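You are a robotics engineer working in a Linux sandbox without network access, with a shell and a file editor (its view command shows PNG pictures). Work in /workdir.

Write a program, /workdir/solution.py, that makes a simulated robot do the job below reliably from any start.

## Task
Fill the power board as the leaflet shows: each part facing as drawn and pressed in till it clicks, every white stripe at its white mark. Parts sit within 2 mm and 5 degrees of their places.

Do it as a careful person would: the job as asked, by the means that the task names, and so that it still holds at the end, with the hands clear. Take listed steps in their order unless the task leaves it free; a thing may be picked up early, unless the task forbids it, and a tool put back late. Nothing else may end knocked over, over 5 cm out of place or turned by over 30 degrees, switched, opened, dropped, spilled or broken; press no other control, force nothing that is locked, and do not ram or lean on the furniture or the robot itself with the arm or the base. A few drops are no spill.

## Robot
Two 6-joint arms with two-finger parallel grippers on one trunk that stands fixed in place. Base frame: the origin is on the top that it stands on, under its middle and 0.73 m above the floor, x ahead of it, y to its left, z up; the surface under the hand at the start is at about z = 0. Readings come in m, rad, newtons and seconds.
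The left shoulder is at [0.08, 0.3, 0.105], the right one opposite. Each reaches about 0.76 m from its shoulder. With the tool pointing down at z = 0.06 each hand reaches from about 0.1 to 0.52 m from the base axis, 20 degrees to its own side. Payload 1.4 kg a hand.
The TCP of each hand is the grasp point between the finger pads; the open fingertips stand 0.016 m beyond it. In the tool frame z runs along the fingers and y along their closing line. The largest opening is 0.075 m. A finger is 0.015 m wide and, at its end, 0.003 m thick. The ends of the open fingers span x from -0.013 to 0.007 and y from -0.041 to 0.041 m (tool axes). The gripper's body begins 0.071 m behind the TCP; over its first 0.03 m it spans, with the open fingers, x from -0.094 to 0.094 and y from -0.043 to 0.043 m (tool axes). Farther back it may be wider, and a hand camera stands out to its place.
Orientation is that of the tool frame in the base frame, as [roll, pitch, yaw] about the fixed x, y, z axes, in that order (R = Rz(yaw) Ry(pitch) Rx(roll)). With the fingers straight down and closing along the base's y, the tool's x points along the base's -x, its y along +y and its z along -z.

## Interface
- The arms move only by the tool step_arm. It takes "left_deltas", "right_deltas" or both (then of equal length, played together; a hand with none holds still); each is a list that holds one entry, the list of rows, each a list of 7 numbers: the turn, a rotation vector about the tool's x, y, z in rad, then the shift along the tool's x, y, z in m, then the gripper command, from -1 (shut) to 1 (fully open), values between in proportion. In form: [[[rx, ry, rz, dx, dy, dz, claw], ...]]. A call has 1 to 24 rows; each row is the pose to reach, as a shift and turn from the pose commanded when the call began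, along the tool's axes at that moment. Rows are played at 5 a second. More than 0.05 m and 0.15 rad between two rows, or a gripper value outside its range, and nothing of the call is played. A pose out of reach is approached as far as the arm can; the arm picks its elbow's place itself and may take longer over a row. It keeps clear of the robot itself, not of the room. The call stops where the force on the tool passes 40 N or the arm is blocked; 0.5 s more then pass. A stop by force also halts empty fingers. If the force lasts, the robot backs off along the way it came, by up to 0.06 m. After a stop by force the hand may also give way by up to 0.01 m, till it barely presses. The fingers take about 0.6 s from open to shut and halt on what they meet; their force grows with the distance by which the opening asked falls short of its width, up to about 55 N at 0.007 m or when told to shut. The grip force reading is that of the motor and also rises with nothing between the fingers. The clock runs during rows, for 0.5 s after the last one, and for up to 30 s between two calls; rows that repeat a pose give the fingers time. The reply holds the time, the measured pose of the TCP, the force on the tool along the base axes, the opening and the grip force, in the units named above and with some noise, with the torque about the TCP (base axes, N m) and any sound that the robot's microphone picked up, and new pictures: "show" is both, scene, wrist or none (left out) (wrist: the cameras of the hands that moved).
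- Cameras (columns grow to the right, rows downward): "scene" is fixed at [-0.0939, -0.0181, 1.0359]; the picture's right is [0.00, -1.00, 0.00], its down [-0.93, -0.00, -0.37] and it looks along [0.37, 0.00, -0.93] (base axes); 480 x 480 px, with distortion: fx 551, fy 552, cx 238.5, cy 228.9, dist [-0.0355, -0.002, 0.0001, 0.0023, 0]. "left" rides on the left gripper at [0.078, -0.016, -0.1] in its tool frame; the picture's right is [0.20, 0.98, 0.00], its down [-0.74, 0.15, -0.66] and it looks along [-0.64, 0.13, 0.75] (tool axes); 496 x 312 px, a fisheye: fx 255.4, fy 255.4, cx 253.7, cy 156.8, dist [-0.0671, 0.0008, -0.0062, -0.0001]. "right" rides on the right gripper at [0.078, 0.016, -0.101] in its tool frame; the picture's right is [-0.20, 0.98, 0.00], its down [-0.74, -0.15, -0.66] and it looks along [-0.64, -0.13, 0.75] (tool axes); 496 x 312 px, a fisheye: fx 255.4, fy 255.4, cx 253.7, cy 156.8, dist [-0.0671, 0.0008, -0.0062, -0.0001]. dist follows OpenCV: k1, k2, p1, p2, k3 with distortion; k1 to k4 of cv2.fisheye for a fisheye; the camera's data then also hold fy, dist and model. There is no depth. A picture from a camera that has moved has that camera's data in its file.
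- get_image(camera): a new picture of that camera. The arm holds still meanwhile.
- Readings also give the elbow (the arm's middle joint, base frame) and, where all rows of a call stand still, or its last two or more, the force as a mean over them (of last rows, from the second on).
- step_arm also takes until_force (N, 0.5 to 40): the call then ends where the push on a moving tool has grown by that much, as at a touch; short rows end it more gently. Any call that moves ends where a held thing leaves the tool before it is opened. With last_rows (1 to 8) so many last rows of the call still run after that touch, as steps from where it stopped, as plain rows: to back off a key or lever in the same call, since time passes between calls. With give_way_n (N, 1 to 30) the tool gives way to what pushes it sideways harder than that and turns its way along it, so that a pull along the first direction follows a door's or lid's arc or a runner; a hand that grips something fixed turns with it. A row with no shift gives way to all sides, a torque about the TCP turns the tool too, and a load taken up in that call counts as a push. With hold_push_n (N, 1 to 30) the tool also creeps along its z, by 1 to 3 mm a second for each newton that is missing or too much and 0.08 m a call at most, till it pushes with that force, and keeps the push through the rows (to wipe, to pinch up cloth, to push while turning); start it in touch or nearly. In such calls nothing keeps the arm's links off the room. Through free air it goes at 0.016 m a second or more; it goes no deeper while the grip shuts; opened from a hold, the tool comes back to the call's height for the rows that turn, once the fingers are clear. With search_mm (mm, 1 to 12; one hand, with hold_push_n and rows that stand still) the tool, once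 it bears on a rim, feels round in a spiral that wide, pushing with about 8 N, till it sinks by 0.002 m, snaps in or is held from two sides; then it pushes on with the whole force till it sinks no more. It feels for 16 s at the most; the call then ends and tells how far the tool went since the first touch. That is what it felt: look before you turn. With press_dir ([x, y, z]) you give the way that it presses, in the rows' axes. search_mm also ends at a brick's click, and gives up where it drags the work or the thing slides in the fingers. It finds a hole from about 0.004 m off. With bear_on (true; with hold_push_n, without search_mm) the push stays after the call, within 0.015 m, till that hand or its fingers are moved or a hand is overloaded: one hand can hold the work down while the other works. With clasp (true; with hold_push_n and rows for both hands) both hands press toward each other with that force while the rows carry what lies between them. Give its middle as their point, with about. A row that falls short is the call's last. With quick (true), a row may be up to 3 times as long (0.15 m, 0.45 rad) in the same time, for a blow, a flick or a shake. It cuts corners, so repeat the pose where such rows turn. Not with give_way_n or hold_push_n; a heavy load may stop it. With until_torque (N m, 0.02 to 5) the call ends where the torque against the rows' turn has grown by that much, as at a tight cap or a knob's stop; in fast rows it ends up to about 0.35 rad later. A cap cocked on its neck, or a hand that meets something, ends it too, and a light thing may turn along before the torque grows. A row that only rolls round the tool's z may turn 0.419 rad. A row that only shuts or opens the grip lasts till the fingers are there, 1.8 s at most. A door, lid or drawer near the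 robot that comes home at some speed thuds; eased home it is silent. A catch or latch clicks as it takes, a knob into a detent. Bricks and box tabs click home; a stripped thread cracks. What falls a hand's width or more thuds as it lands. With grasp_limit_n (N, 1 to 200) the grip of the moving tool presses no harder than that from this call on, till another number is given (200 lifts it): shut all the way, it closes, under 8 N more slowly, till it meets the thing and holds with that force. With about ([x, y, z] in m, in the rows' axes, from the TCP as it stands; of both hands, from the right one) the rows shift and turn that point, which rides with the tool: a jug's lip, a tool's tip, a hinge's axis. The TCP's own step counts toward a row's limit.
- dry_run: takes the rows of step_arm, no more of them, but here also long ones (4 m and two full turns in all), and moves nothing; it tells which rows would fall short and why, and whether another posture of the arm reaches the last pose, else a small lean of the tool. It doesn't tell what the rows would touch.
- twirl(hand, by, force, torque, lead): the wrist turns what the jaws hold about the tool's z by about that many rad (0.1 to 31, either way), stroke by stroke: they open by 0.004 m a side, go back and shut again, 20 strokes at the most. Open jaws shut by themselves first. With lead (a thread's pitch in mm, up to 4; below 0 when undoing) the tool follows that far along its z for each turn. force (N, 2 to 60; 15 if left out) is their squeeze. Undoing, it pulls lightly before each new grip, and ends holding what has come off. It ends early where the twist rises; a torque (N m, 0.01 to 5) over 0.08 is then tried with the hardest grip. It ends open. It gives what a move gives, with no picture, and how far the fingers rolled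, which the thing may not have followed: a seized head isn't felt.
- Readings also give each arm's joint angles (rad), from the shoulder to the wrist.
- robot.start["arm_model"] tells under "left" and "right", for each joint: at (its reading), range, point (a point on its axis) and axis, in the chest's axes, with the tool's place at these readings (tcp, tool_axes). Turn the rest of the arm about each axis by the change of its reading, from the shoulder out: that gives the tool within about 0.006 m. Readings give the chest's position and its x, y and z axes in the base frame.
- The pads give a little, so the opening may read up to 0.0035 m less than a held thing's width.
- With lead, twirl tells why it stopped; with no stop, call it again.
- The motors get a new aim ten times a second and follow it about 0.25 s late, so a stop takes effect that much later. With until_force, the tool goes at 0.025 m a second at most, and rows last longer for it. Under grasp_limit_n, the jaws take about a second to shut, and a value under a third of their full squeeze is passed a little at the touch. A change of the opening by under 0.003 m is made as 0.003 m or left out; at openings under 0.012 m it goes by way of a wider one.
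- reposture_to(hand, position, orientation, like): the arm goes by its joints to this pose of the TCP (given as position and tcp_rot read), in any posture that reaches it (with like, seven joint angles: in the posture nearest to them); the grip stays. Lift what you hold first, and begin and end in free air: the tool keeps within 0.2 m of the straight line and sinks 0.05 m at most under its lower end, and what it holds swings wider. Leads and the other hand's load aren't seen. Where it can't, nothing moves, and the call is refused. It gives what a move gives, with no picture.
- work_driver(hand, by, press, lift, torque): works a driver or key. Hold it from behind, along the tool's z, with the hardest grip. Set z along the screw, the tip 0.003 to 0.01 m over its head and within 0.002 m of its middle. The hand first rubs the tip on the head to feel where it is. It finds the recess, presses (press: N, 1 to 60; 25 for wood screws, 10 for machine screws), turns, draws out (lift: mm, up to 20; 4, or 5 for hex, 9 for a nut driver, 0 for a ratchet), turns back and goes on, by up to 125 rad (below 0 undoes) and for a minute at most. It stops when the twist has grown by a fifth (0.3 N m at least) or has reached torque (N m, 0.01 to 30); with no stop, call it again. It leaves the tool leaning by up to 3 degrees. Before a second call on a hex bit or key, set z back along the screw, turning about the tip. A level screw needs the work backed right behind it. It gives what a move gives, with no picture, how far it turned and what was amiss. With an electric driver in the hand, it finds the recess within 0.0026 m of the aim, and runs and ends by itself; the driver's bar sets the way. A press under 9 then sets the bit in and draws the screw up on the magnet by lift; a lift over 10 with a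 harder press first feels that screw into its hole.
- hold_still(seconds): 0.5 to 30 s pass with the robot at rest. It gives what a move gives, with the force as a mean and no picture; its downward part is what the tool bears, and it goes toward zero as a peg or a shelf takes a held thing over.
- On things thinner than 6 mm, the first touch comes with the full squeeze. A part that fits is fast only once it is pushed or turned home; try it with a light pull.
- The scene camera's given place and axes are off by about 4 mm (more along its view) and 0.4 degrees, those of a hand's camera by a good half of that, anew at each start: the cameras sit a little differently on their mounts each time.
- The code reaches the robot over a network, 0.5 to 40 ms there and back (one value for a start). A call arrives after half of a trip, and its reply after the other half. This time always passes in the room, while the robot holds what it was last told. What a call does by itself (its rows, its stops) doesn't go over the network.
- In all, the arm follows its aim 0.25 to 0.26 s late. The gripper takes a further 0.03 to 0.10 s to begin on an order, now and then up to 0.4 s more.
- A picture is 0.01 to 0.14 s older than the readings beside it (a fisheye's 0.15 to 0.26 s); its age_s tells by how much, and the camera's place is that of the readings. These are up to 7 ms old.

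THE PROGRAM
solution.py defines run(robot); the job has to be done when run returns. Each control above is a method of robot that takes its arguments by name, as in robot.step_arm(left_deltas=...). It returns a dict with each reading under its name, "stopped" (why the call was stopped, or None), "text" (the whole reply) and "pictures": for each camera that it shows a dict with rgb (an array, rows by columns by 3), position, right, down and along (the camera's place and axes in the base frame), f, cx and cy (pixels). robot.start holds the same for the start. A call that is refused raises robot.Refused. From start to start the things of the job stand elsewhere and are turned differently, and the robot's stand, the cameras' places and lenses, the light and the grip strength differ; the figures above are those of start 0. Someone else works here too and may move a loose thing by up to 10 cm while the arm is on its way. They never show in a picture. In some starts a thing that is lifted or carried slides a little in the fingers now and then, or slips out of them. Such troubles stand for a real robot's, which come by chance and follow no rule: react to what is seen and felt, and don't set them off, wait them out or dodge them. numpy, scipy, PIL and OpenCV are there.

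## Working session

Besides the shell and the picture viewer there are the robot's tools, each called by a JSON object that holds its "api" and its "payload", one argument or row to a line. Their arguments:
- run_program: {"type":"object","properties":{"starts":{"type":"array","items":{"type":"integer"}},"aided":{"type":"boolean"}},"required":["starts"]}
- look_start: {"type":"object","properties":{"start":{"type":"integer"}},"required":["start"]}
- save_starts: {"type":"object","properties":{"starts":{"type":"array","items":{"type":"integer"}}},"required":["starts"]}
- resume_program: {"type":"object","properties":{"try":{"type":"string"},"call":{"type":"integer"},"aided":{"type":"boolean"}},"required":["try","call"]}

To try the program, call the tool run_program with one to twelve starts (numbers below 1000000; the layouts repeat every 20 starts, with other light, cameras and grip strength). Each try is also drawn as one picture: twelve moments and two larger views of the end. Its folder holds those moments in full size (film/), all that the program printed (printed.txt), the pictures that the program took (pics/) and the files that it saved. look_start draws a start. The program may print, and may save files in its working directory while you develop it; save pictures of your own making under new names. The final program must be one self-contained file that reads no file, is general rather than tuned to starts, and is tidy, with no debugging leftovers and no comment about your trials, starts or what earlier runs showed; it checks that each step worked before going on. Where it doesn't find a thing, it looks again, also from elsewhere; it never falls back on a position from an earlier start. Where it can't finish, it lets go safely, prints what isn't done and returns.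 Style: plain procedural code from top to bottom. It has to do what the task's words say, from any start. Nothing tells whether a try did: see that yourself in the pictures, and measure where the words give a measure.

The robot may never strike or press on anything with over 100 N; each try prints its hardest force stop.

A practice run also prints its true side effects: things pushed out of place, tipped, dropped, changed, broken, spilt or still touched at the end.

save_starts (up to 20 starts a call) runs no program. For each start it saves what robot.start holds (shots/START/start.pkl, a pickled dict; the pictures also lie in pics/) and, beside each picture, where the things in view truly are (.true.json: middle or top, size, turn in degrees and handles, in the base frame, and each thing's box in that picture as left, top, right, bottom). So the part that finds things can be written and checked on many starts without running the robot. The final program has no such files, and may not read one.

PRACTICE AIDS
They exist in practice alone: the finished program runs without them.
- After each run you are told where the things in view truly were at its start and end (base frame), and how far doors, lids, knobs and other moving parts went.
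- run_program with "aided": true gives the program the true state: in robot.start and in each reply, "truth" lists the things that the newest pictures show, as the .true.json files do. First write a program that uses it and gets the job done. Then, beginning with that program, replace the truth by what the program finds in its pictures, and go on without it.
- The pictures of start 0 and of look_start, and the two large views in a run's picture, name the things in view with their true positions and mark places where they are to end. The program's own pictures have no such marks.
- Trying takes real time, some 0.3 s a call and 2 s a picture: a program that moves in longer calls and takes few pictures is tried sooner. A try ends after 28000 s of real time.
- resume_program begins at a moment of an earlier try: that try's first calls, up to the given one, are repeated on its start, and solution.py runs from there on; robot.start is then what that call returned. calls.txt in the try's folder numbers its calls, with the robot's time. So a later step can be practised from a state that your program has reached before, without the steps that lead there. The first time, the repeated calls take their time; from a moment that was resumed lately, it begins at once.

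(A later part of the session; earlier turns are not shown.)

```bash
cd /workdir; which gcc g++ cc clang tcc rustc go; python3 -V; python3 -c "
import pkgutil
print([m.name for m in pkgutil.iter_modules() if 'site-packages' in str(m.module_finder) or 'dist-packages' in str(m.module_finder)])"; lscpu | egrep 'Model name|Flags' | cut -c1-600; df -h /workdir | tail -1
python3 -c "
import pickle,numpy as np
np.set_printoptions(precision=4,suppress=True,linewidth=200)
for s in range(20):
    d=pickle.load(open(f'shots/{s}/start.pkl','rb'))
    p=d['pictures']
    print(s,d['left_position'],d['right_position'],d['chest position'],d['arm_model']['left']['point'][0],p['scene']['position'],p['scene']['f'],p['left']['f'],p['left']['cx'],p['left']['cy'],p['left']['dist'],p['right']['f'],p['left']['rgb'].shape)
"
```

```text
Python 3.13.15
['OpenGL', 'PIL', 'absl', 'etils', 'fsspec', 'glfw', 'importlib_resources', 'mujoco', 'numpy', 'scipy', 'typing_extensions', 'zipp']
/dev/vda        252G  1.4G   80G   2% /
0 [0.3984, 0.2946, 0.1098] [0.3973, -0.2953, 0.1219] [-0.0, 0.0, 0.1048] [0.06, 0.3, -0.0409] [-0.0939 -0.0181  1.0359] 551.0 255.4 253.7 156.8 [-0.0671  0.0008 -0.0062 -0.0001] 255.4 (312, 496, 3)
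1 [0.3977, 0.2942, 0.1142] [0.3981, -0.2952, 0.1219] [0.0001, 0.0, 0.1049] [0.06, 0.3, -0.0409] [-0.2038  0.7017  1.1   ] 637.3 255.4 253.7 156.8 [-0.0671  0.0008 -0.0062 -0.0001] 255.4 (312, 496, 3)
2 [0.3971, 0.2944, 0.114] [0.3983, -0.2948, 0.1217] [-0.0002, -0.0001, 0.1052] [0.06, 0.3, -0.0409] [-0.5597 -0.618   1.019 ] 627.9 255.4 253.7 156.8 [-0.0671  0.0008 -0.0062 -0.0001] 255.4 (312, 496, 3)
3 [0.3969, 0.2935, 0.114] [0.3975, -0.2947, 0.1217] [0.0001, -0.0, 0.1051] [0.06, 0.3, -0.0409] [ 0.0745 -0.121   1.0367] 426.4 255.4 253.7 156.8 [-0.0671  0.0008 -0.0062 -0.0001] 255.4 (312, 496, 3)
4 [0.3978, 0.2943, 0.1148] [0.3982, -0.2952, 0.122] [-0.0, -0.0001, 0.105] [0.06, 0.3, -0.0409] [-0.2765 -0.5062  0.6772] 473.8 255.4 253.7 156.8 [-0.0671  0.0008 -0.0062 -0.0001] 255.4 (312, 496, 3)
5 [0.3953, 0.2945, 0.1164] [0.3981, -0.2962, 0.1217] [-0.0, -0.0001, 0.105] [0.06, 0.3, -0.0409] [-0.0668 -0.0488  1.0387] 475.0 255.4 253.7 156.8 [-0.0671  0.0008 -0.0062 -0.0001] 255.4 (312, 496, 3)
6 [0.3975, 0.2949, 0.1144] [0.3988, -0.2951, 0.1219] [0.0, 0.0001, 0.105] [0.06, 0.3, -0.0409] [ 0.002  -0.0844  1.0541] 437.2 255.4 253.7 156.8 [-0.0671  0.0008 -0.0062 -0.0001] 255.4 (312, 496, 3)
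7 [0.3981, 0.2944, 0.1164] [0.3974, -0.2939, 0.1232] [-0.0001, 0.0001, 0.105] [0.06, 0.3, -0.0409] [-0.0901  0.4628  0.7632] 577.0 255.4 253.7 156.8 [-0.0671  0.0008 -0.0062 -0.0001] 255.4 (312, 496, 3)
8 [0.398, 0.295, 0.1145] [0.398, -0.2948, 0.1219] [-0.0001, 0.0, 0.1051] [0.06, 0.3, -0.0409] [-0.0601 -0.0442  1.0744] 532.5 255.4 253.7 156.8 [-0.0671  0.0008 -0.0062 -0.0001] 255.4 (312, 496, 3)
9 [0.3973, 0.2942, 0.1099] [0.3978, -0.295, 0.1219] [0.0, 0.0001, 0.105] [0.06, 0.3, -0.0409] [ 0.0656 -0.1012  0.9738] 405.2 255.4 253.7 156.8 [-0.0671  0.0008 -0.0062 -0.0001] 255.4 (312, 496, 3)
10 [0.3976, 0.2941, 0.1141] [0.3977, -0.2948, 0.1217] [-0.0001, -0.0002, 0.1048] [0.06, 0.3, -0.0409] [-0.0314 -0.047   1.0113] 539.6 255.4 253.7 156.8 [-0.0671  0.0008 -0.0062 -0.0001] 255.4 (312, 496, 3)
11 [0.3972, 0.2944, 0.1142] [0.3985, -0.2955, 0.1217] [-0.0, 0.0001, 0.105] [0.06, 0.3, -0.0409] [-0.1548 -0.117   1.3616] 637.3 255.4 253.7 156.8 [-0.0671  0.0008 -0.0062 -0.0001] 255.4 (312, 496, 3)
12 [0.3979, 0.2937, 0.1142] [0.3985, -0.2951, 0.122] [-0.0, -0.0, 0.1052] [0.06, 0.3, -0.0409] [ 0.0626 -0.0478  1.1477] 465.9 255.4 253.7 156.8 [-0.0671  0.0008 -0.0062 -0.0001] 255.4 (312, 496, 3)
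13 [0.3985, 0.2947, 0.1141] [0.3977, -0.2951, 0.1219] [0.0, -0.0001, 0.1051] [0.06, 0.3, -0.0409] [-0.0446 -0.0764  1.0677] 584.6 255.4 253.7 156.8 [-0.0671  0.0008 -0.0062 -0.0001] 255.4 (312, 496, 3)
14 [0.3977, 0.2949, 0.1144] [0.3982, -0.2945, 0.1218] [-0.0001, -0.0002, 0.105] [0.06, 0.3, -0.0409] [-0.0275  0.1294  1.0321] 565.8 255.4 253.7 156.8 [-0.0671  0.0008 -0.0062 -0.0001] 255.4 (312, 496, 3)
15 [0.3982, 0.2939, 0.1137] [0.3984, -0.2952, 0.1213] [-0.0, -0.0, 0.105] [0.06, 0.3, -0.0409] [ 0.1081 -0.1357  1.0296] 458.7 255.4 253.7 156.8 [-0.0671  0.0008 -0.0062 -0.0001] 255.4 (312, 496, 3)
16 [0.3979, 0.2947, 0.1151] [0.1869, -0.63, 0.1177] [0.0001, -0.0001, 0.105] [0.06, 0.3, -0.0409] [-0.0634 -0.0704  1.0981] 418.3 255.4 253.7 156.8 [-0.0671  0.0008 -0.0062 -0.0001] 255.4 (312, 496, 3)
17 [0.3974, 0.2942, 0.1144] [0.3981, -0.2949, 0.1224] [0.0001, 0.0001, 0.1049] [0.06, 0.3, -0.0409] [-0.0164 -0.1096  1.1137] 508.5 255.4 253.7 156.8 [-0.0671  0.0008 -0.0062 -0.0001] 255.4 (312, 496, 3)
18 [0.3975, 0.2951, 0.1148] [0.3979, -0.295, 0.1223] [0.0001, 0.0002, 0.1049] [0.06, 0.3, -0.0409] [-0.0948  0.266   1.4229] 557.1 255.4 253.7 156.8 [-0.0671  0.0008 -0.0062 -0.0001] 255.4 (312, 496, 3)
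19 [0.3975, 0.2951, 0.1141] [0.3977, -0.2949, 0.1216] [0.0001, 0.0, 0.105] [0.06, 0.3, -0.0409] [ 0.0821 -0.1514  1.0608] 497.1 255.4 253.7 156.8 [-0.0671  0.0008 -0.0062 -0.0001] 255.4 (312, 496, 3)which: no gcc in (/usr/local/sbin:/usr/local/bin:/usr/sbin:/usr/bin:/sbin:/bin)
which: no g++ in (/usr/local/sbin:/usr/local/bin:/usr/sbin:/usr/bin:/sbin:/bin)
which: no cc in (/usr/local/sbin:/usr/local/bin:/usr/sbin:/usr/bin:/sbin:/bin)
which: no clang in (/usr/local/sbin:/usr/local/bin:/usr/sbin:/usr/bin:/sbin:/bin)
which: no tcc in (/usr/local/sbin:/usr/local/bin:/usr/sbin:/usr/bin:/sbin:/bin)
which: no rustc in (/usr/local/sbin:/usr/local/bin:/usr/sbin:/usr/bin:/sbin:/bin)
which: no go in (/usr/local/sbin:/usr/local/bin:/usr/sbin:/usr/bin:/sbin:/bin)
bash: lscpu: command not found
```

```bash
cd /workdir
cat > kin.py <<'EOF'
import numpy as np
from scipy.spatial.transform import Rotation as Rot
def rv(v): return Rot.from_rotvec(v).as_matrix()
def lg(R): return Rot.from_matrix(R).as_rotvec()
def T(R=None,p=None):
    M=np.eye(4)
    if R is not None: M[:3,:3]=R
    if p is not None: M[:3,3]=p
    return M
def inv(M): return T(M[:3,:3].T,-M[:3,:3].T@M[:3,3])
def rpy(a): return Rot.from_euler('xyz',a).as_matrix()
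def pose(r,h): return T(rpy(r[h+'_tcp_rot']),r[h+'_position'])
J=[0,1,3,4,5,6]
def model(start,h):
    m=start['arm_model'][h]; c=np.array(start['chest position'])
    ax=np.array(m['axis'])[J]; ax/=np.linalg.norm(ax,axis=1)[:,None]
    U,_,V=np.linalg.svd(np.array(m['tool_axes']).T)
    return dict(at=np.array(m['at'])[J],lim=np.array(m['range'])[J],pt=np.array(m['point'])[J]+c,ax=ax,T=T(U@V,np.array(m['tcp'])+c))
def fk(m,q,full=False):
    M=np.eye(4); P=[];A=[]
    for i in range(6):
        P.append(M[:3,:3]@m['pt'][i]+M[:3,3]);A.append(M[:3,:3]@m['ax'][i])
        R=rv(m['ax'][i]*(q[i]-m['at'][i])); M=M@T(R,m['pt'][i]-R@m['pt'][i])
    return (M@m['T'],np.array(P),np.array(A)) if full else M@m['T']
def ik(m,G,q):
    q=np.array(q,float)
    for _ in range(60):
        M,P,A=fk(m,q,True)
        e=np.r_[G[:3,3]-M[:3,3],0.2*lg(G[:3,:3]@M[:3,:3].T)]
        if np.linalg.norm(e)<1e-5: break
        Jm=np.vstack([np.cross(A,M[:3,3]-P).T,0.2*A.T])
        q=np.clip(q+np.clip(np.linalg.solve(Jm.T@Jm+1e-5*np.eye(6),Jm.T@e),-.4,.4),m['lim'][:,0],m['lim'][:,1])
    return q,np.linalg.norm(e)
EOF
python3 -c "
from kin import *
import pickle
np.set_printoptions(precision=5,suppress=True,linewidth=200)
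d=pickle.load(open('shots/0/start.pkl','rb'))
for h in ('left','right'):
    m=model(d,h)
    for q in ([0,0,np.pi/2,0,np.pi/2,0],):
        M,P,A=fk(m,q,True); print(M,P,A,sep='\n')
"
MUJOCO_GL=osmesa python3 -c "
import mujoco; print(mujoco.__version__)
m=mujoco.MjModel.from_xml_string('<mujoco><worldbody><geom size=\"1\"/></worldbody></mujoco>')
r=mujoco.Renderer(m,100,100); print('ok')" 2>&1 | tail -2
```

```text
[[ 0.00009 -0.00006  1.       0.56524]
 [-0.00005  1.       0.00006  0.30007]
 [-1.      -0.00005  0.00009  0.38486]
 [ 0.       0.       0.       1.     ]]
[[0.06    0.3     0.0639 ]
 [0.08    0.29997 0.1048 ]
 [0.07993 0.30003 0.36886]
 [0.32497 0.29998 0.42885]
 [0.39898 0.30002 0.46839]
 [0.43428 0.3     0.42885]]
[[ 0.       0.      -1.     ]
 [-0.00005  1.       0.     ]
 [-0.00005  1.      -0.     ]
 [-0.00005  1.      -0.     ]
 [-0.00006 -0.       1.     ]
 [-1.      -0.00003 -0.00006]]
[[-0.00018 -0.00002  1.       0.56534]
 [-0.00008  1.       0.00002 -0.29999]
 [-1.      -0.00008 -0.00018  0.38487]
 [ 0.       0.       0.       1.     ]]
[[ 0.06    -0.3      0.0639 ]
 [ 0.08    -0.29996  0.1048 ]
 [ 0.08003 -0.29998  0.36881]
 [ 0.32498 -0.3      0.42885]
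 [ 0.39901 -0.30001  0.46833]
 [ 0.43431 -0.30002  0.42892]]
[[ 0.       0.       1.     ]
 [ 0.00003  1.       0.     ]
 [ 0.00003  1.       0.     ]
 [ 0.00003  1.       0.     ]
 [-0.00017 -0.      -1.     ]
 [ 1.       0.00003 -0.0002 ]]
                                        ^^^^^^^^^^^^^^^^
AttributeError: 'NoneType' object has no attribute 'glGetError'
```

```bash
cd /workdir; cat >> kin.py <<'EOF'
SIDE={'left':1,'right':-1}
FORE=np.hypot(.245,.06); FA=np.arctan2(.06,.245)
def aik(h,G):
    s=SIDE[h]; z=G[:3,2]; W=G[:3,3]-.16626*z-[.06,.3*s,.1048]
    a=np.arctan2(W[1],W[0]); c,sn=np.cos(a),np.sin(a)
    Rl=np.array([[c,sn,0],[-sn,c,0],[0,0,1]])@G[:3,:3]
    z=Rl[:,2]; ph=np.arctan2(-z[2],z[0]); yaw=np.arcsin(np.clip(z[1],-1,1))
    r=np.hypot(W[0],W[1])-.02-.074*np.cos(ph); u=W[2]+.074*np.sin(ph)
    D=np.hypot(r,u); k=(D*D+.264**2-FORE**2)/(2*D*.264)
    if abs(k)>1: return None
    up=np.arctan2(u,r)+np.arccos(k)
    fo=np.arctan2(u-.264*np.sin(up),r-.264*np.cos(up))-FA
    q2=np.pi/2-up; q3=np.pi/2-fo-q2; q4=ph+fo
    B=rv([0,ph,0])@rv([0,0,yaw])@rv([0,np.pi/2,0])
    X=B.T@Rl; roll=np.arctan2(X[1,0],X[0,0])
    return np.array([-s*a,q2,q3,q4,np.pi/2+s*yaw,-s*roll])
def frame(z,x):
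    z=np.array(z,float);z/=np.linalg.norm(z);x=np.array(x,float);x=x-z*(x@z);x/=np.linalg.norm(x)
    return np.c_[x,np.cross(z,x),z]
EOF
python3 -c "
from kin import *
import pickle
np.set_printoptions(precision=4,suppress=True,linewidth=200)
d=pickle.load(open('shots/0/start.pkl','rb'))
for h in ('left','right'):
    m=model(d,h)
    for i in range(3):
        q=np.array([0,.4,1.4,.5,1.5,0])+np.random.uniform(-.6,.6,6)
        print(q,aik(h,fk(m,q))-q)
lim=m['lim']
for tilt in (-45,-30,-15,0,15,30,45,60,90):
  for z in (.02,.06,.15,.25):
    ok=[]
    for r in np.arange(0.05,.8,.005):
        t=np.radians(tilt);q=aik('left',T(frame([np.sin(t),0,-np.cos(t)],[-np.cos(t),0,-np.sin(t)]),[.06+r,.3,z]))
        if q is not None and (q>lim[:,0]).all() and (q<lim[:,1]).all(): ok.append(r)
    print(tilt,z,(round(min(ok),3),round(max(ok),3)) if ok else None,end=' | ')
  print()
"
cat > solution.py <<'EOF'
import os,sys,pickle,time
print(os.getcwd(),os.listdir('.'),os.path.exists('/workdir/kin.py'),os.cpu_count())
EOF
cat kin.py >> solution.py
cat >> solution.py <<'EOF'
def run(robot):
    log=[]
    print(robot.start.get('truth'))
    def go(h,R,p):
        t0=time.time()
        try: r=robot.reposture_to(hand=h,position=[float(x) for x in p],orientation=[float(x) for x in Rot.from_matrix(R).as_euler('xyz')])
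        except robot.Refused as e: print('refused',e); return
        t1=time.time()
        r2=robot.get_image(camera=h)
        if not log: print(r['text'],r2['text'],r2.keys())
        print(h,np.round(p,3),np.round(np.array(r[h+'_position'])-p,4),np.round(lg(pose(r,h)[:3,:3]@R.T),3),r['t'],r['stopped'],round(t1-t0,2),round(time.time()-t1,2))
        log.append((h,T(R,p),r,r2))
    def look(h,target,dist,along,down):
        s=SIDE[h]
        C=np.c_[[.2*s,.98,0],[-.74,.15*s,-.66],[-.64,.13*s,.75]];U,_,V=np.linalg.svd(C);C=U@V
        F=frame(along,down); Rc=np.c_[np.cross(F[:,0],F[:,2]),F[:,0],F[:,2]]
        Rc=Rc@rv([-.25,0,0])
        R=Rc@C.T
        p=np.array(target)-dist*F[:,2]-R@[.078,-.016*s,-.1]
        print('ik',aik(h,T(R,p)))
        go(h,R,p)
    down=lambda yaw,t=0: rv([0,0,yaw])@frame([np.sin(t),0,-np.cos(t)],[-np.cos(t),0,-np.sin(t)])
    go('right',down(0),[.25,-.35,.2])
    for p in ([.36,.06,.08],[.42,.06,.07],[.36,-.02,.07],[.36,0,.14]):
        go('left',down(0),p)
    for p in ([.36,.06,.07],[.36,-.02,.07]):
        go('left',down(-1.2),p)
    for y in (.09,0,-.09):
        go('left',down(0,.8),[.52,y,.13])
        go('left',down(0,.8),[.52,y,.06])
    go('left',down(0),[.25,.35,.2])
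    for p in ([.36,-.06,.08],[.42,-.06,.07],[.22,-.1,.06],[.2,-.03,.06],[.38,-.29,.08],[.48,-.3,.09]):
        go('right',down(0),p)
    pickle.dump(log,open('log.pkl','wb'))
EOF
```

```text
[-0.4861  0.9384  1.1838  0.2171  1.4981  0.5395] [ 0.045  -0.0644  0.2342 -0.1716  0.0325  0.0314]
[-0.1339  0.1925  1.3852  0.5041  1.1564 -0.57  ] [-0.0587 -0.0564  0.2109 -0.141  -0.051  -0.032 ]
[-0.142   0.6317  1.6795  0.696   1.8478 -0.0319] [-0.0039 -0.1298  0.2412 -0.1126 -0.0005 -0.0039]
[ 0.27   -0.0708  1.6113  0.4004  1.5649 -0.0082] [-0.0012 -0.0889  0.2436 -0.1545 -0.0011 -0.0005]
[ 0.1905  0.7364  0.8099  0.356   2.0219 -0.0384] [-0.0031 -0.1152  0.3577 -0.2428 -0.003  -0.0012]
[-0.1976  0.2004  0.8433  1.03    2.0501 -0.0957] [-0.0127 -0.2137  0.4293 -0.2185 -0.0112 -0.0069]
-45 0.02 (np.float64(0.05), np.float64(0.2)) | -45 0.06 (np.float64(0.05), np.float64(0.075)) | -45 0.15 None | -45 0.25 None | 
-30 0.02 (np.float64(0.05), np.float64(0.305)) | -30 0.06 (np.float64(0.05), np.float64(0.24)) | -30 0.15 None | -30 0.25 None | 
-15 0.02 (np.float64(0.05), np.float64(0.415)) | -15 0.06 (np.float64(0.05), np.float64(0.38)) | -15 0.15 None | -15 0.25 None | 
0 0.02 (np.float64(0.05), np.float64(0.505)) | 0 0.06 (np.float64(0.05), np.float64(0.485)) | 0 0.15 (np.float64(0.145), np.float64(0.385)) | 0 0.25 None | 
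15 0.02 (np.float64(0.05), np.float64(0.575)) | 15 0.06 (np.float64(0.055), np.float64(0.56)) | 15 0.15 (np.float64(0.105), np.float64(0.51)) | 15 0.25 (np.float64(0.295), np.float64(0.32)) | 
30 0.02 (np.float64(0.105), np.float64(0.64)) | 30 0.06 (np.float64(0.085), np.float64(0.625)) | 30 0.15 (np.float64(0.085), np.float64(0.585)) | 30 0.25 (np.float64(0.145), np.float64(0.515)) | 
45 0.02 (np.float64(0.17), np.float64(0.695)) | 45 0.06 (np.float64(0.155), np.float64(0.69)) | 45 0.15 (np.float64(0.12), np.float64(0.655)) | 45 0.25 (np.float64(0.12), np.float64(0.595)) | 
60 0.02 (np.float64(0.31), np.float64(0.74)) | 60 0.06 (np.float64(0.27), np.float64(0.735)) | 60 0.15 (np.float64(0.165), np.float64(0.715)) | 60 0.25 (np.float64(0.145), np.float64(0.67)) | 
90 0.02 (np.float64(0.545), np.float64(0.765)) | 90 0.06 (np.float64(0.505), np.float64(0.77)) | 90 0.15 (np.float64(0.335), np.float64(0.77)) | 90 0.25 (np.float64(0.21), np.float64(0.755)) | 
```

{"api": "run_program", "payload": {
  "starts": [0],
  "aided": true
}}

```text
start 0: the program ran to its end; ended at 13 s after 32 calls; force stops 0; side effects: none; picture: runs/003_start0/film.png
truly, at the start (base frame, m): striped capacitor middle [0.519, 0.27, 0.018], turned 100.0 degrees; striped capacitor middle [0.243, 0.341, 0.018], turned -178.0 degrees; striped capacitor middle [0.388, 0.305, 0.018], turned 48.0 degrees; board relay middle [0.465, 0.085, 0.008], turned -165.0 degrees; board relay middle [0.235, 0.142, 0.008], turned -107.0 degrees; ring choke middle [0.47, -0.06, 0.008], turned -154.0 degrees; finned rectifier middle [0.359, -0.29, 0.016], turned 151.0 degrees; board transformer middle [0.496, -0.326, 0.022], turned 3.0 degrees; terminal block middle [0.163, -0.032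, 0.008], turned 64.0 degrees; cartridge fuse middle [0.206, -0.041, 0.005], turned 95.0 degrees; cartridge fuse middle [0.135, -0.192, 0.005], turned 118.0 degrees; control card middle [0.166, -0.116, 0.006], turned -45.0 degrees; gas nozzle middle [0.36, 0.4, 0.039], turned -90.0 degrees; pink parts pad middle [0.363, 0.187, 0.006], turned -94.0 degrees; grey parts pad middle [0.35, -0.205, 0.011], turned -90.0 degrees; fan housing middle [0.36, -0.405, 0.021], turned -90.0 degrees
truly, at the end (base frame, m): striped capacitor middle [0.519, 0.27, 0.018], turned 100.0 degrees; striped capacitor middle [0.243, 0.341, 0.018], turned -178.0 degrees; striped capacitor middle [0.388, 0.305, 0.018], turned 48.0 degrees; board relay middle [0.465, 0.085, 0.008], turned -165.0 degrees; board relay middle [0.235, 0.142, 0.008], turned -107.0 degrees; ring choke middle [0.47, -0.06, 0.008], turned -154.0 degrees; finned rectifier middle [0.359, -0.29, 0.016], turned 151.0 degrees; board transformer middle [0.496, -0.326, 0.022], turned 3.0 degrees; terminal block middle [0.163, -0.032, 0.008], turned 64.0 degrees; cartridge fuse middle [0.206, -0.041, 0.005], turned 95.0 degrees; cartridge fuse middle [0.135, -0.192, 0.005], turned 118.0 degrees; control card middle [0.166, -0.116, 0.006], turned -45.0 degrees; power board leaflet middle [0.628, -0.006, 0.133], turned -90.0 degrees; fan housing middle [0.36, -0.405, 0.021], turned -90.0 degrees; grey parts pad middle [0.35, -0.205, 0.011], turned -90.0 degrees; push rivet middle [0.24, -0.417, 0.014], turned -90.0 degrees
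, {'name': 'grey parts pad', 'centre': [0.35, -0.205, 0.011], 'size': [0.12, 0.21, 0.021], 'yaw': -90.0, 'tilt': 0, 'foot_top_z': [0.0, 0.021]}, {'name': 'fan housing', 'centre': [0.36, -0.405, 0.021], 'size': [0.124, 0.124, 0.042], 'yaw': -90.0, 'tilt': 0, 'foot_top_z': [0.0, 0.042]}]
refused it found no way there; nothing moved
t: 1.1
left_position: [0.3522, 0.0588, 0.0824]
left_tcp_rot: [-3.133, -0.009, 3.084]
left_ft_force: [-6.0, 2.0, -1.4]
left_torque: [-0.01, 0.04, -0.09]
left_width: 0.075
left_gripper_force: 0.1
left_joint angles: [0.623, 0.574, 0.0, 1.255, 1.316, 1.559, 0.565]
left_elbow: [0.1931, 0.2051, 0.327]
right_position: [0.3973, -0.2952, 0.1219]
right_tcp_rot: [3.133, -0.023, 3.138]
right_ft_force: [0.5, 0.9, 0.2]
right_torque: [0.01, 0.02, 0.0]
right_width: 0.075
right_gripper_force: 0.1
right_joint angles: [0.009, 0.452, 0.0, 1.285, 1.428, 1.56, 0.012]
right_elbow: [0.1948, -0.2991, 0.3431]
chest position: [-0.0, 0.0, 0.1048]
chest axes: [[1.0, -0.0001, 0.0], [0.0001, 1.0, 0.0], [0.0, 0.0, 1.0]] taken dict_keys(['stopped', 'text', 'taken', 'truth', 'pictures'])
left [0.36 0.06 0.08] [-0.0078 -0.0012  0.0024] [-0.008  0.009 -0.058] 1.1 None 1.31 1.27
left [0.42 0.06 0.07] [ 0.0009 -0.0023 -0.001 ] [-0.018 -0.01   0.014] 2.1 None 0.85 1.0
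left [ 0.36 -0.02  0.07] [-0.0052 -0.0066  0.0036] [-0.016 -0.007 -0.051] 3.0 None 1.05 0.92
refused it found no way there; nothing moved
left [0.36 0.06 0.07] [-0.0072 -0.0008 -0.0039] [0.017 0.026 0.073] 4.1 None 1.13 1.09
left [ 0.36 -0.02  0.07] [ 0.0049 -0.0087 -0.0007] [-0.041 -0.03  -0.018] 5.2 None 0.85 1.2
left [0.52 0.09 0.13] [-0.0062  0.0054 -0.0064] [ 0.043  0.053 -0.036] 6.4 None 1.15 0.91
left [0.52 0.09 0.06] [-0.0071  0.0041  0.002 ] [ 0.018  0.036 -0.011] 7.3 None 0.68 0.87
left [0.52 0.   0.13] [ 0.0026 -0.01    0.0183] [-0.048 -0.046 -0.034] 8.4 None 1.37 0.96
left [0.52 0.   0.06] [-0.0094  0.0023  0.0004] [ 0.025  0.038 -0.018] 9.3 None 1.14 0.99
refused it found no way there; nothing moved
left [ 0.52 -0.09  0.06] [-0.0026 -0.0082  0.006 ] [-0.025 -0.007 -0.032] 10.4 None 1.44 1.31
refused it found no way there; nothing moved
refused it found no way there; nothing moved
refused it found no way there; nothing moved
refused it found no way there; nothing moved
refused it found no way there; nothing moved
right [ 0.38 -0.29  0.08] [-0.005  -0.001  -0.0045] [0.007 0.053 0.001] 11.3 None 1.12 1.0
right [ 0.48 -0.3   0.09] [0.0031 0.0037 0.003 ] [ 0.007 -0.026 -0.006] 12.6 None 1.67 1.08
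```

```bash
cd /workdir; ls runs/003_start0 runs/003_start0/pics; head -c 400 runs/003_start0/printed.txt; head -20 runs/003_start0/calls.txt | cut -c1-200; python3 -c "
import pickle,cv2,numpy as np
L=pickle.load(open('runs/003_start0/log.pkl','rb'))
ims=[cv2.resize(l[3]['pictures'][l[0]]['rgb'][::-1,::-1,::-1],None,fx=2,fy=2,interpolation=cv2.INTER_CUBIC) for l in L]
print(len(ims))
cv2.imwrite('v/a.png',np.vstack([np.hstack(ims[0:2]),np.hstack(ims[3:5])]))
cv2.imwrite('v/b.png',np.vstack([np.hstack(ims[5:7]),np.hstack(ims[7:9])]))
"
```

```text
runs/003_start0:
calls.txt
film
film.png
log.pkl
pics
printed.txt
solution.py

runs/003_start0/pics:
000_left.json
000_left.png
000_right.json
000_right.png
000_scene.json
000_scene.png
003_left.json
003_left.png
005_left.json
005_left.png
007_left.json
007_left.png
010_left.json
010_left.png
013_left.json
013_left.png
015_left.json
015_left.png
017_left.json
017_left.png
019_left.json
019_left.png
021_left.json
021_left.png
025_left.json
025_left.png
032_right.json
032_right.png
034_right.json
034_right.png
/workdir/runs/003_start0 ['.link', 'solution.py', 'printed.txt', 'pics'] True 2
[{'name': 'striped capacitor', 'centre': [0.519, 0.27, 0.018], 'size': [0.035, 0.035, 0.055], 'yaw': 100.0, 'tilt': 90, 'foot_top_z': [0.0, 0.035]}, {'name': 'striped capacitor', 'centre': [0.243, 0.341, 0.018], 'size': [0.035, 0.035, 0.055], 'yaw': -178.0, 'tilt': 90, 'foot_top_z': [0.0, 0.035]}, {'name': 'striped cap1 1.1 s reposture_to
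2 1.1 s get_image
3 2.1 s reposture_to
4 2.1 s get_image
5 3.0 s reposture_to
6 3.0 s get_image
7 4.1 s reposture_to
8 4.1 s get_image
9 5.2 s reposture_to
10 5.2 s get_image
11 6.4 s reposture_to
12 6.4 s get_image
13 7.3 s reposture_to
14 7.3 s get_image
15 8.4 s reposture_to
16 8.4 s get_image
17 9.3 s reposture_to
18 9.3 s get_image
19 10.4 s reposture_to
20 10.4 s get_image
12
```

View /workdir/v/a.png

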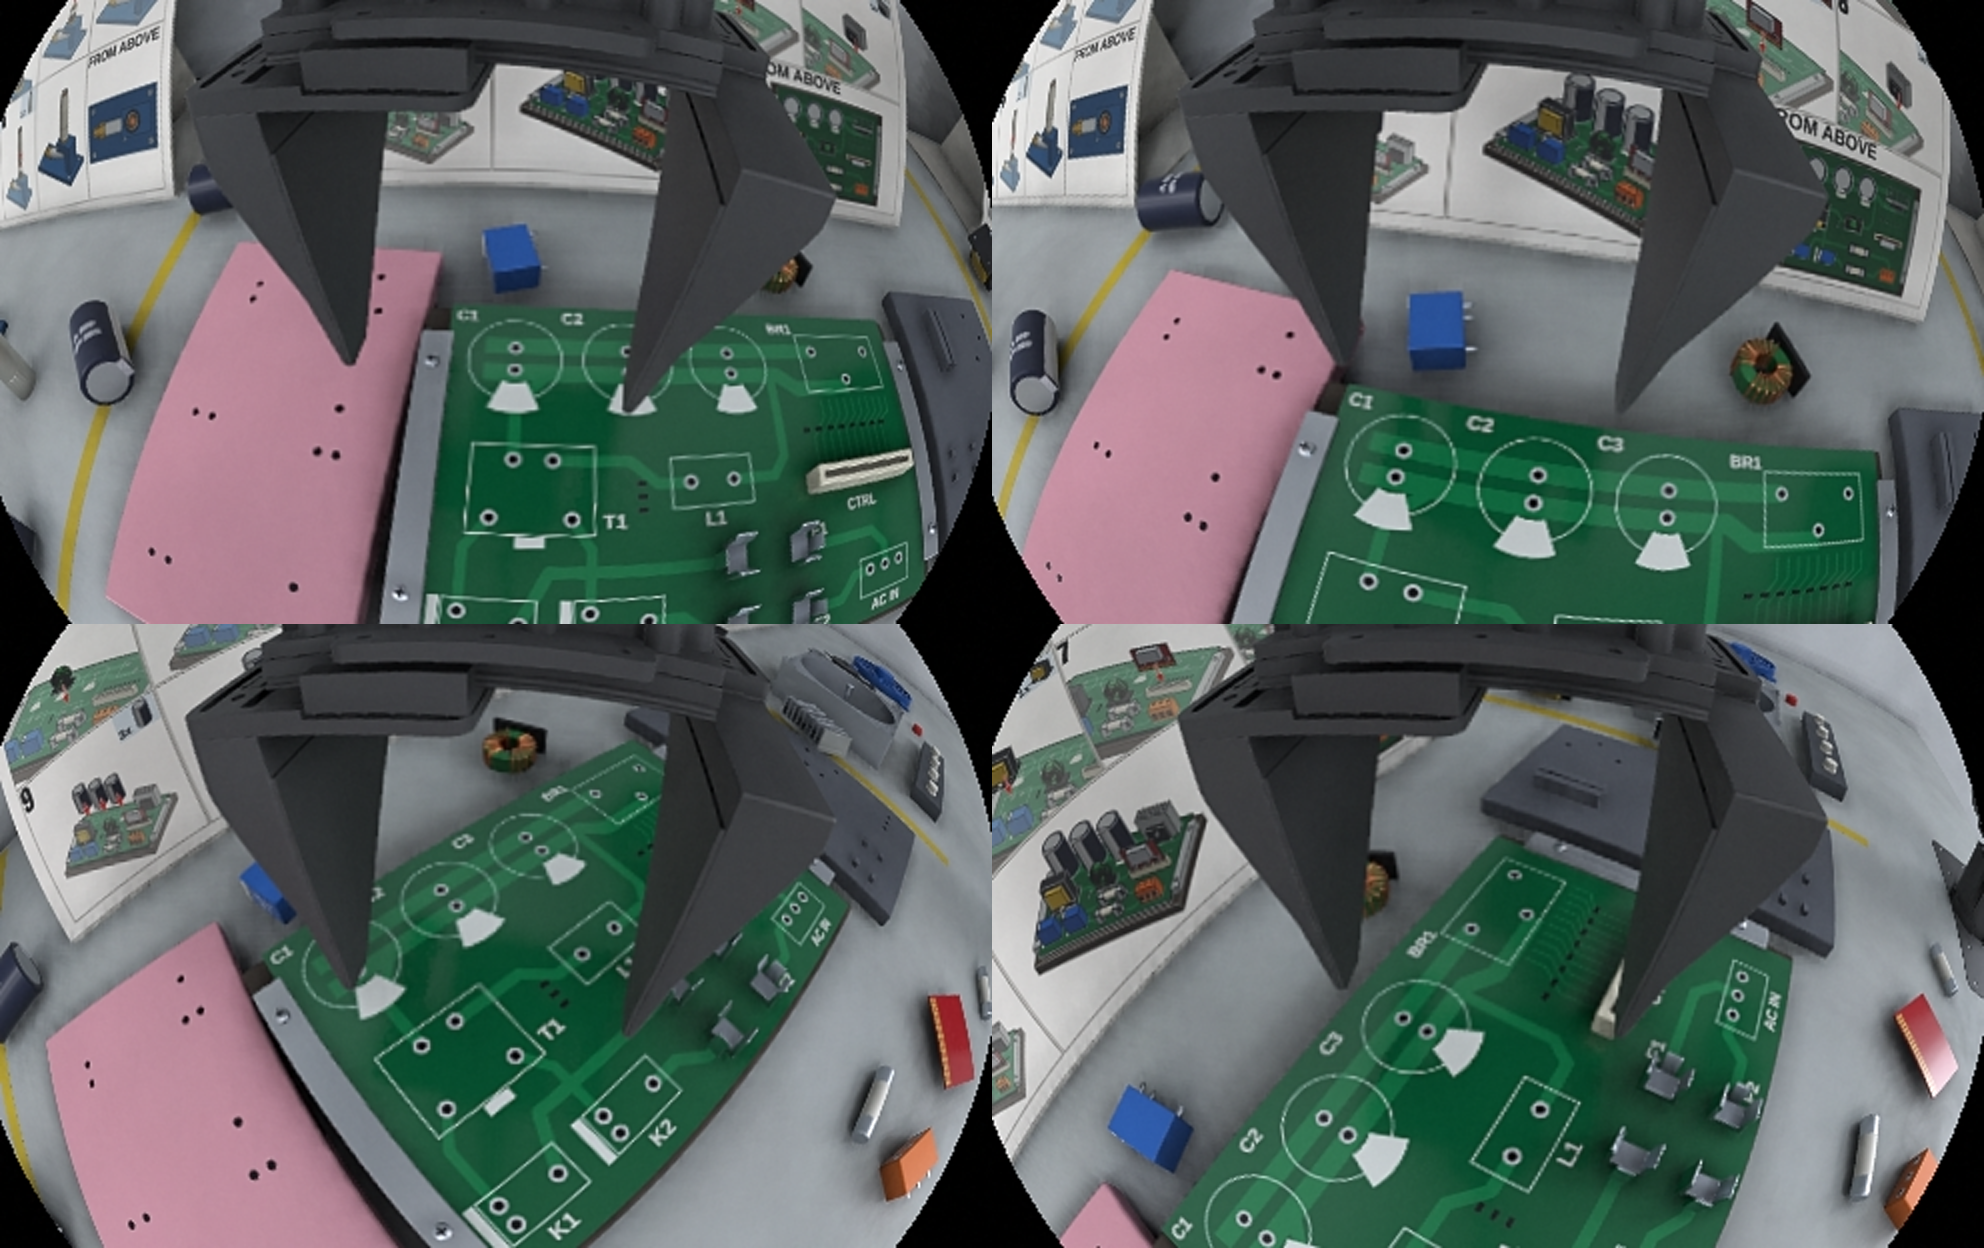

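View /workdir/v/b.png

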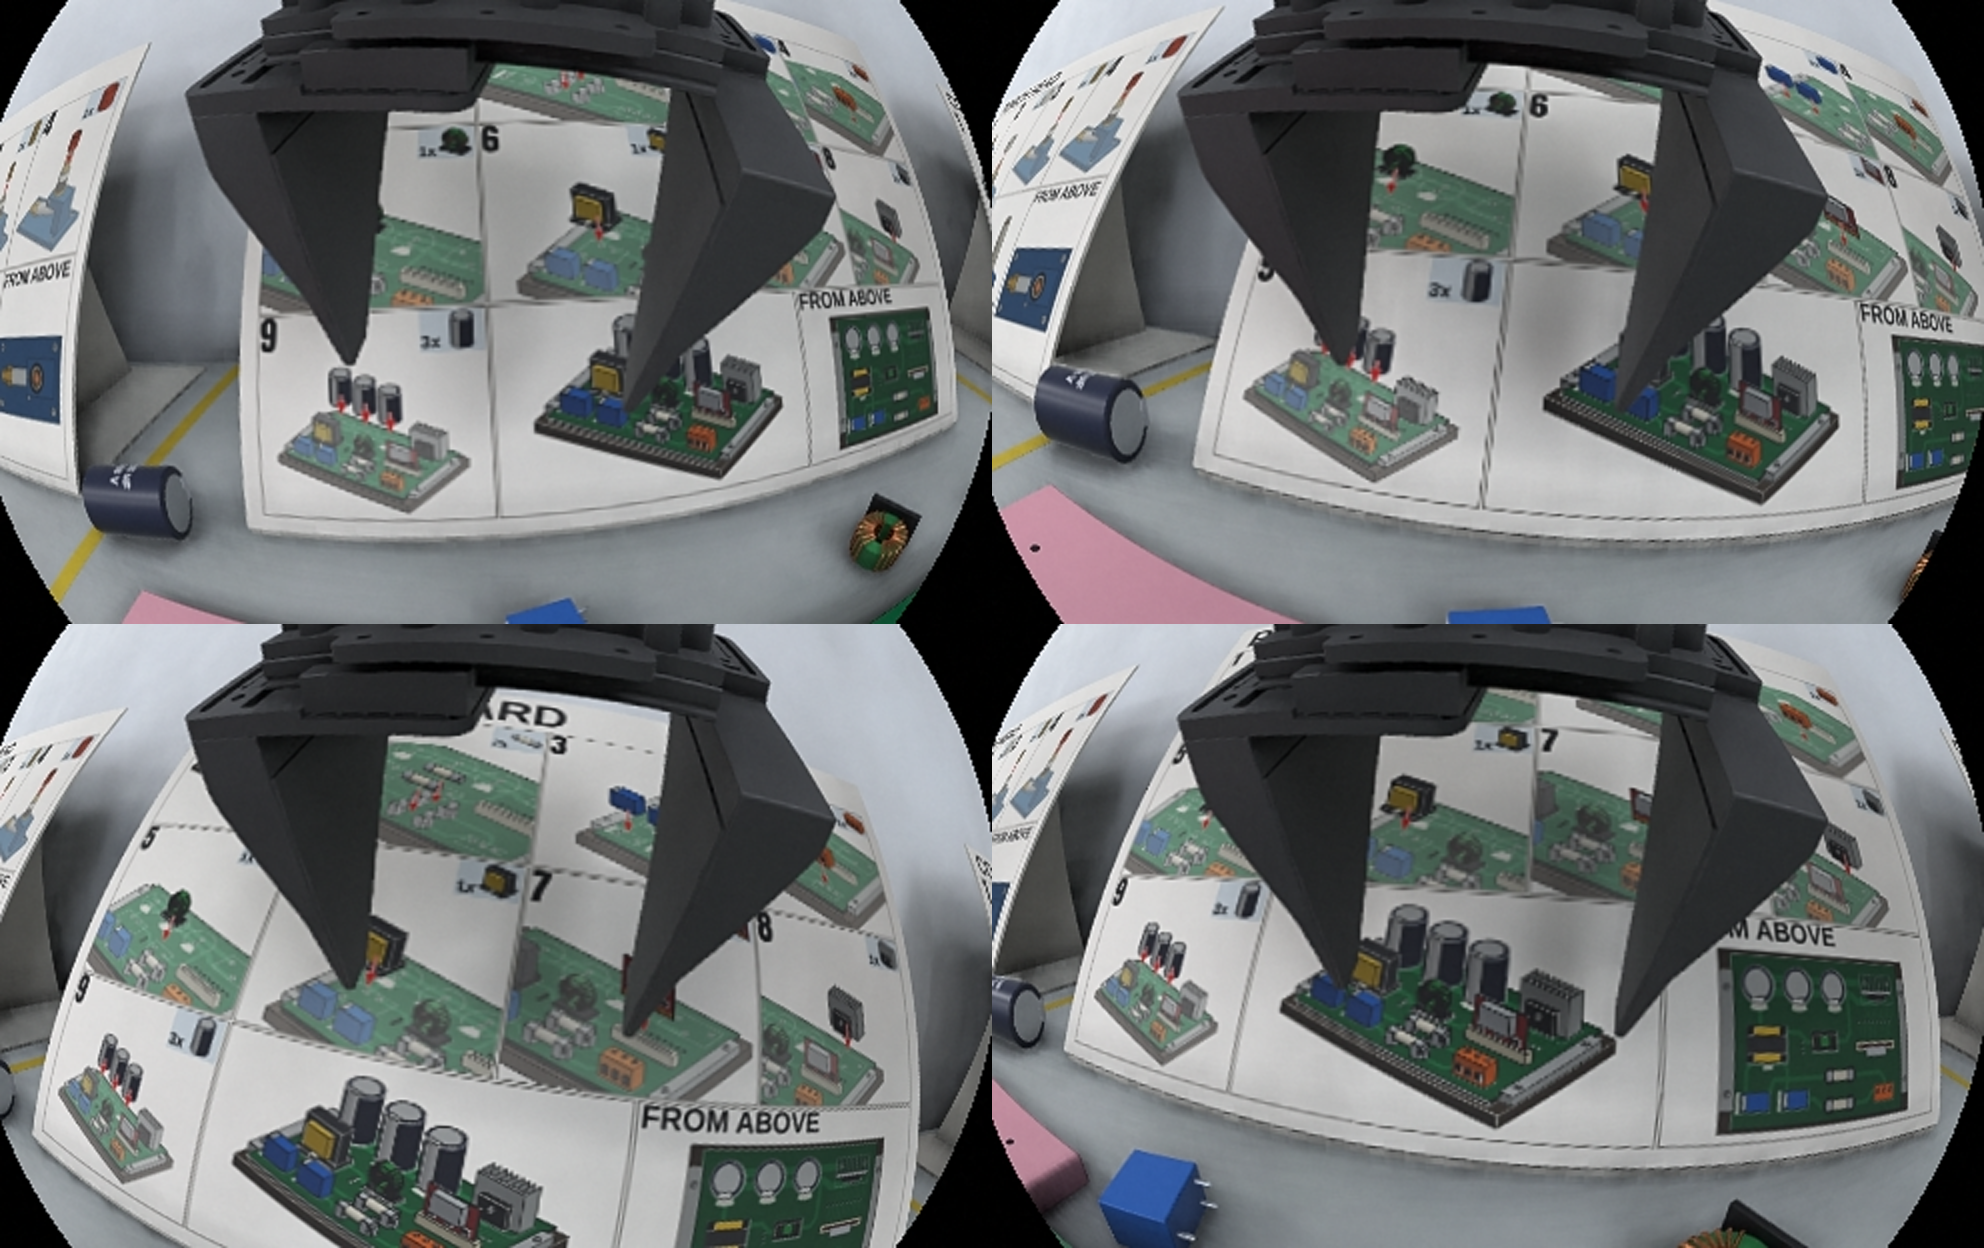

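```bash
cd /workdir; python3 - <<'EOF'
import re
s=open('kin.py').read()
s=s.replace("fo=np.arctan2(u-.264*np.sin(up),r-.264*np.cos(up))-FA","fo=np.arctan2(u-.264*np.sin(up),r-.264*np.cos(up))-FA")
open('kin.py','w').write(s)
EOF
python3 -c "
from kin import *
import pickle
np.set_printoptions(precision=4,suppress=True,linewidth=200)
d=pickle.load(open('shots/0/start.pkl','rb'))
m=model(d,'left')
for q in ([0,0,np.pi/2,0,np.pi/2,0],[0,0,np.pi/2,0,np.pi/2+.5,0],[0,0,np.pi/2,0,np.pi/2,0.5],[0,0,np.pi/2,.5,np.pi/2,0]):
  print(fk(m,q)[:3,3],fk(m,q,True)[1][4:], aik('left',fk(m,q)))
"
```

```text
[0.5652 0.3001 0.3849] [[0.399  0.3    0.4684]
 [0.4343 0.3    0.4288]] [-0.0002 -0.0255  1.7725 -0.1763  1.5707  0.0001]
[0.5449 0.3798 0.3849] [[0.399  0.3    0.4684]
 [0.43   0.3169 0.4288]] [-0.0001 -0.0256  1.7726 -0.1763  2.0707  0.    ]
[0.5652 0.279  0.3902] [[0.399  0.3    0.4684]
 [0.4343 0.3    0.4288]] [ 0.062  -0.0216  1.7473 -0.1551  1.6329  0.5   ]
[0.5147 0.3001 0.2751] [[0.4089 0.3    0.4281]
 [0.4209 0.3    0.3764]] [-0.0002 -0.1037  1.824   0.3504  1.5707 -0.    ]
```

```bash
cd /workdir; sed -i 's/W=G\[:3,3\]-.16626\*z-/W=G[:3,3]-.16626*z-.044*G[:3,0]-/' kin.py
cat >> kin.py <<'EOF'
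LIM=np.array([[-2.58309, 3.01942], [-1.53589, 2.05949],  [0.03491, 3.05433], [-1.53589, 1.53589], [0.03491, 3.10669], [-2.05949, 2.05949]])
def afk(h,q):
    s=SIDE[h]; Y=lambda a:rv([0,a,0]); Z=lambda a:rv([0,0,a])
    return (T(Z(-s*q[0]),[.06,.3*s,.1048])@T(Y(q[1]),[.02,0,0])@T(Y(q[2]-np.pi/2),[0,0,.264])@T(Y(q[3]),[.245,0,.06])
        @T(Z(s*(q[4]-np.pi/2))@Y(np.pi/2)@Z(-s*q[5]),[.074,0,0])@T(None,[.044,0,.16626]))
def qread(r,h): return np.array(r[h+'_joint angles'])[J]
def down(yaw=0,t=0,s=0): return rv([0,0,yaw])@rv([s,0,0])@frame([np.sin(t),0,-np.cos(t)],[-np.cos(t),0,-np.sin(t)])
def okq(q,m=.03): return q is not None and (q>LIM[:,0]+m).all() and (q<LIM[:,1]-m).all()
EOF
python3 -c "
from kin import *
import pickle
np.set_printoptions(precision=4,suppress=True,linewidth=200)
d=pickle.load(open('shots/0/start.pkl','rb'))
for h in ('left','right'):
    m=model(d,h)
    for i in range(2):
        q=np.array([0,.4,1.4,.5,1.5,0])+np.random.uniform(-.6,.6,6)
        print(aik(h,fk(m,q))-q,np.abs(afk(h,q)-fk(m,q)).max())
for roll in (0,1.57):
 for tilt in (-30,-15,0,15,30,45,60,90):
  for z in (.02,.06,.1,.15,.25):
    ok=[r for r in np.arange(0.0,.8,.005) if okq(aik('left',T(down(0,np.radians(tilt))@rv([0,0,roll]),[.06+r,.3,z])),0)]
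    print(tilt,z,'%.2f-%.2f'%(min(ok),max(ok)) if ok else None,end=' | ')
  print()
"
cat > solution.py <<'EOF'
import sys,pickle,time
sys.path.insert(0,'/workdir')
from kin import *
def run(robot):
    t00=time.time()
    tr={x['name']:x for x in robot.start['truth']}
    by=tr['fan housing']['centre'][1]+.405; bx=tr['fan housing']['centre'][0]
    log=[]; cmd={}
    def rep(h,G):
        r=robot.reposture_to(hand=h,position=[float(x) for x in G[:3,3]],orientation=[float(x) for x in Rot.from_matrix(G[:3,:3]).as_euler('xyz')])
        cmd[h]=G; log.append(dict(k='rep',h=h,qc=aik(h,G),r=r))
    def mv(h,qs,show='none',k='mv'):
        rows=[]
        for q in qs:
            D=inv(cmd[h])@afk(h,q); rows.append([*map(float,lg(D[:3,:3])),*map(float,D[:3,3]),1.0])
        r=robot.step_arm(**{h+'_deltas':[rows]},show=show)
        if r['stopped']: print(r['stopped'])
        cmd[h]=afk(h,qs[-1]); log.append(dict(k=k,h=h,qc=qs[-1],r=r)); return r
    def goq(h,q,**k):
        q0=aik(h,cmd[h]); n=int(np.ceil(max(np.abs(q-q0).sum()/.14,np.linalg.norm(afk(h,q)[:3,3]-cmd[h][:3,3])/.035,1)))
        qs=[q0+(q-q0)*(i+1)/n for i in range(n)]
        while len(qs)>24: mv(h,qs[:24]); qs=qs[24:]
        return mv(h,qs,**k)
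    rng=np.random.default_rng(int(robot.start['left_position'][2]*1e4))
    for h in ('left','right'):
        s=SIDE[h]
        rep(h,T(down(0,.2),[.38,.28*s,.13]))
        if h=='left':
            q0=aik(h,cmd[h])
            for a in (.01,.02,.03,.04,.06,.08,.1,.11,.12,.12,.1,.08,.06,.04,.02,0,-.02,-.04,-.05,-.06):
                goq(h,q0+a*np.array([1,-1,1,-1,1,1]),k='small')
            for i in range(3):
                r=robot.hold_still(seconds=2); log.append(dict(k='hold',h=h,qc=aik(h,cmd[h]),r=r))
        n=0
        while n<14:
            R=down(-s*rng.uniform(-.3,1.6),rng.uniform(-.1,.6),rng.uniform(-.4,.4))@rv([0,0,rng.uniform(-1,1)*1.2])
            C=R@[.078,0,-.1]; a=R@[-.5,0,.86]
            if a[2]>-.6: continue
            tg=np.array([bx-.01,by,.015])+rng.uniform(-.04,.04,3)*[1,1,0]
            p=tg-a*rng.uniform(.18,.28)-C
            G=T(R,p); q=aik(h,G)
            if p[2]<.075 or not okq(q,.08): continue
            q0=aik(h,cmd[h])
            if min(afk(h,q0+(q-q0)*t)[2,3] for t in np.linspace(0,1,20))<.07: continue
            goq(h,q,k='far'); r=robot.hold_still(seconds=.5); r.update(pictures=robot.get_image(camera=h)['pictures']); log.append(dict(k='pic',h=h,qc=q,r=r)); n+=1
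        goq(h,aik(h,T(down(0,.2),[.33,.35*s,.15])))
    pickle.dump(log,open('log.pkl','wb'))
    print('real',t00%10000,time.time()%10000)
EOF
```

```text
[-0.0001  0.0003 -0.0007  0.0003 -0.0001  0.    ] 8.02962613434266e-05
[-0.0001  0.0002 -0.0007  0.0004 -0.     -0.    ] 9.593840131302822e-05
[ 0.0002  0.0006 -0.0015  0.0011  0.0001 -0.0002] 0.00016206667232165906
[-0.      0.0004 -0.0005  0.0003 -0.     -0.0001] 0.0001947089597045537
-30 0.02 0.00-0.29 | -30 0.06 0.00-0.24 | -30 0.1 0.06-0.14 | -30 0.15 None | -30 0.25 None | 
-15 0.02 0.00-0.38 | -15 0.06 0.00-0.35 | -15 0.1 0.04-0.29 | -15 0.15 None | -15 0.25 None | 
0 0.02 0.00-0.47 | 0 0.06 0.01-0.44 | 0 0.1 0.04-0.41 | 0 0.15 0.10-0.35 | 0 0.25 None | 
15 0.02 0.01-0.53 | 15 0.06 0.01-0.52 | 15 0.1 0.04-0.49 | 15 0.15 0.07-0.46 | 15 0.25 None | 
30 0.02 0.06-0.59 | 30 0.06 0.05-0.58 | 30 0.1 0.05-0.57 | 30 0.15 0.05-0.54 | 30 0.25 0.13-0.45 | 
45 0.02 0.12-0.66 | 45 0.06 0.10-0.65 | 45 0.1 0.09-0.64 | 45 0.15 0.09-0.61 | 45 0.25 0.09-0.54 | 
60 0.02 0.25-0.71 | 60 0.06 0.18-0.70 | 60 0.1 0.15-0.70 | 60 0.15 0.12-0.68 | 60 0.25 0.12-0.62 | 
90 0.02 0.50-0.77 | 90 0.06 0.43-0.78 | 90 0.1 0.34-0.78 | 90 0.15 0.24-0.77 | 90 0.25 0.18-0.74 | 
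-30 0.02 0.00-0.30 | -30 0.06 0.01-0.24 | -30 0.1 None | -30 0.15 None | -30 0.25 None | 
-15 0.02 0.00-0.42 | -15 0.06 0.02-0.38 | -15 0.1 0.10-0.31 | -15 0.15 None | -15 0.25 None | 
0 0.02 0.00-0.51 | 0 0.06 0.01-0.48 | 0 0.1 0.07-0.45 | 0 0.15 0.14-0.39 | 0 0.25 None | 
15 0.02 0.00-0.58 | 15 0.06 0.04-0.56 | 15 0.1 0.07-0.54 | 15 0.15 0.10-0.51 | 15 0.25 None | 
30 0.02 0.00-0.64 | 30 0.06 0.07-0.62 | 30 0.1 0.09-0.61 | 30 0.15 0.10-0.58 | 30 0.25 0.15-0.51 | 
45 0.02 0.00-0.70 | 45 0.06 0.10-0.69 | 45 0.1 0.12-0.68 | 45 0.15 0.13-0.66 | 45 0.25 0.14-0.59 | 
60 0.02 0.00-0.74 | 60 0.06 0.00-0.73 | 60 0.1 0.14-0.72 | 60 0.15 0.15-0.71 | 60 0.25 0.15-0.67 | 
90 0.02 0.00-0.77 | 90 0.06 0.01-0.77 | 90 0.1 0.07-0.77 | 90 0.15 0.33-0.77 | 90 0.25 0.17-0.75 | 
```

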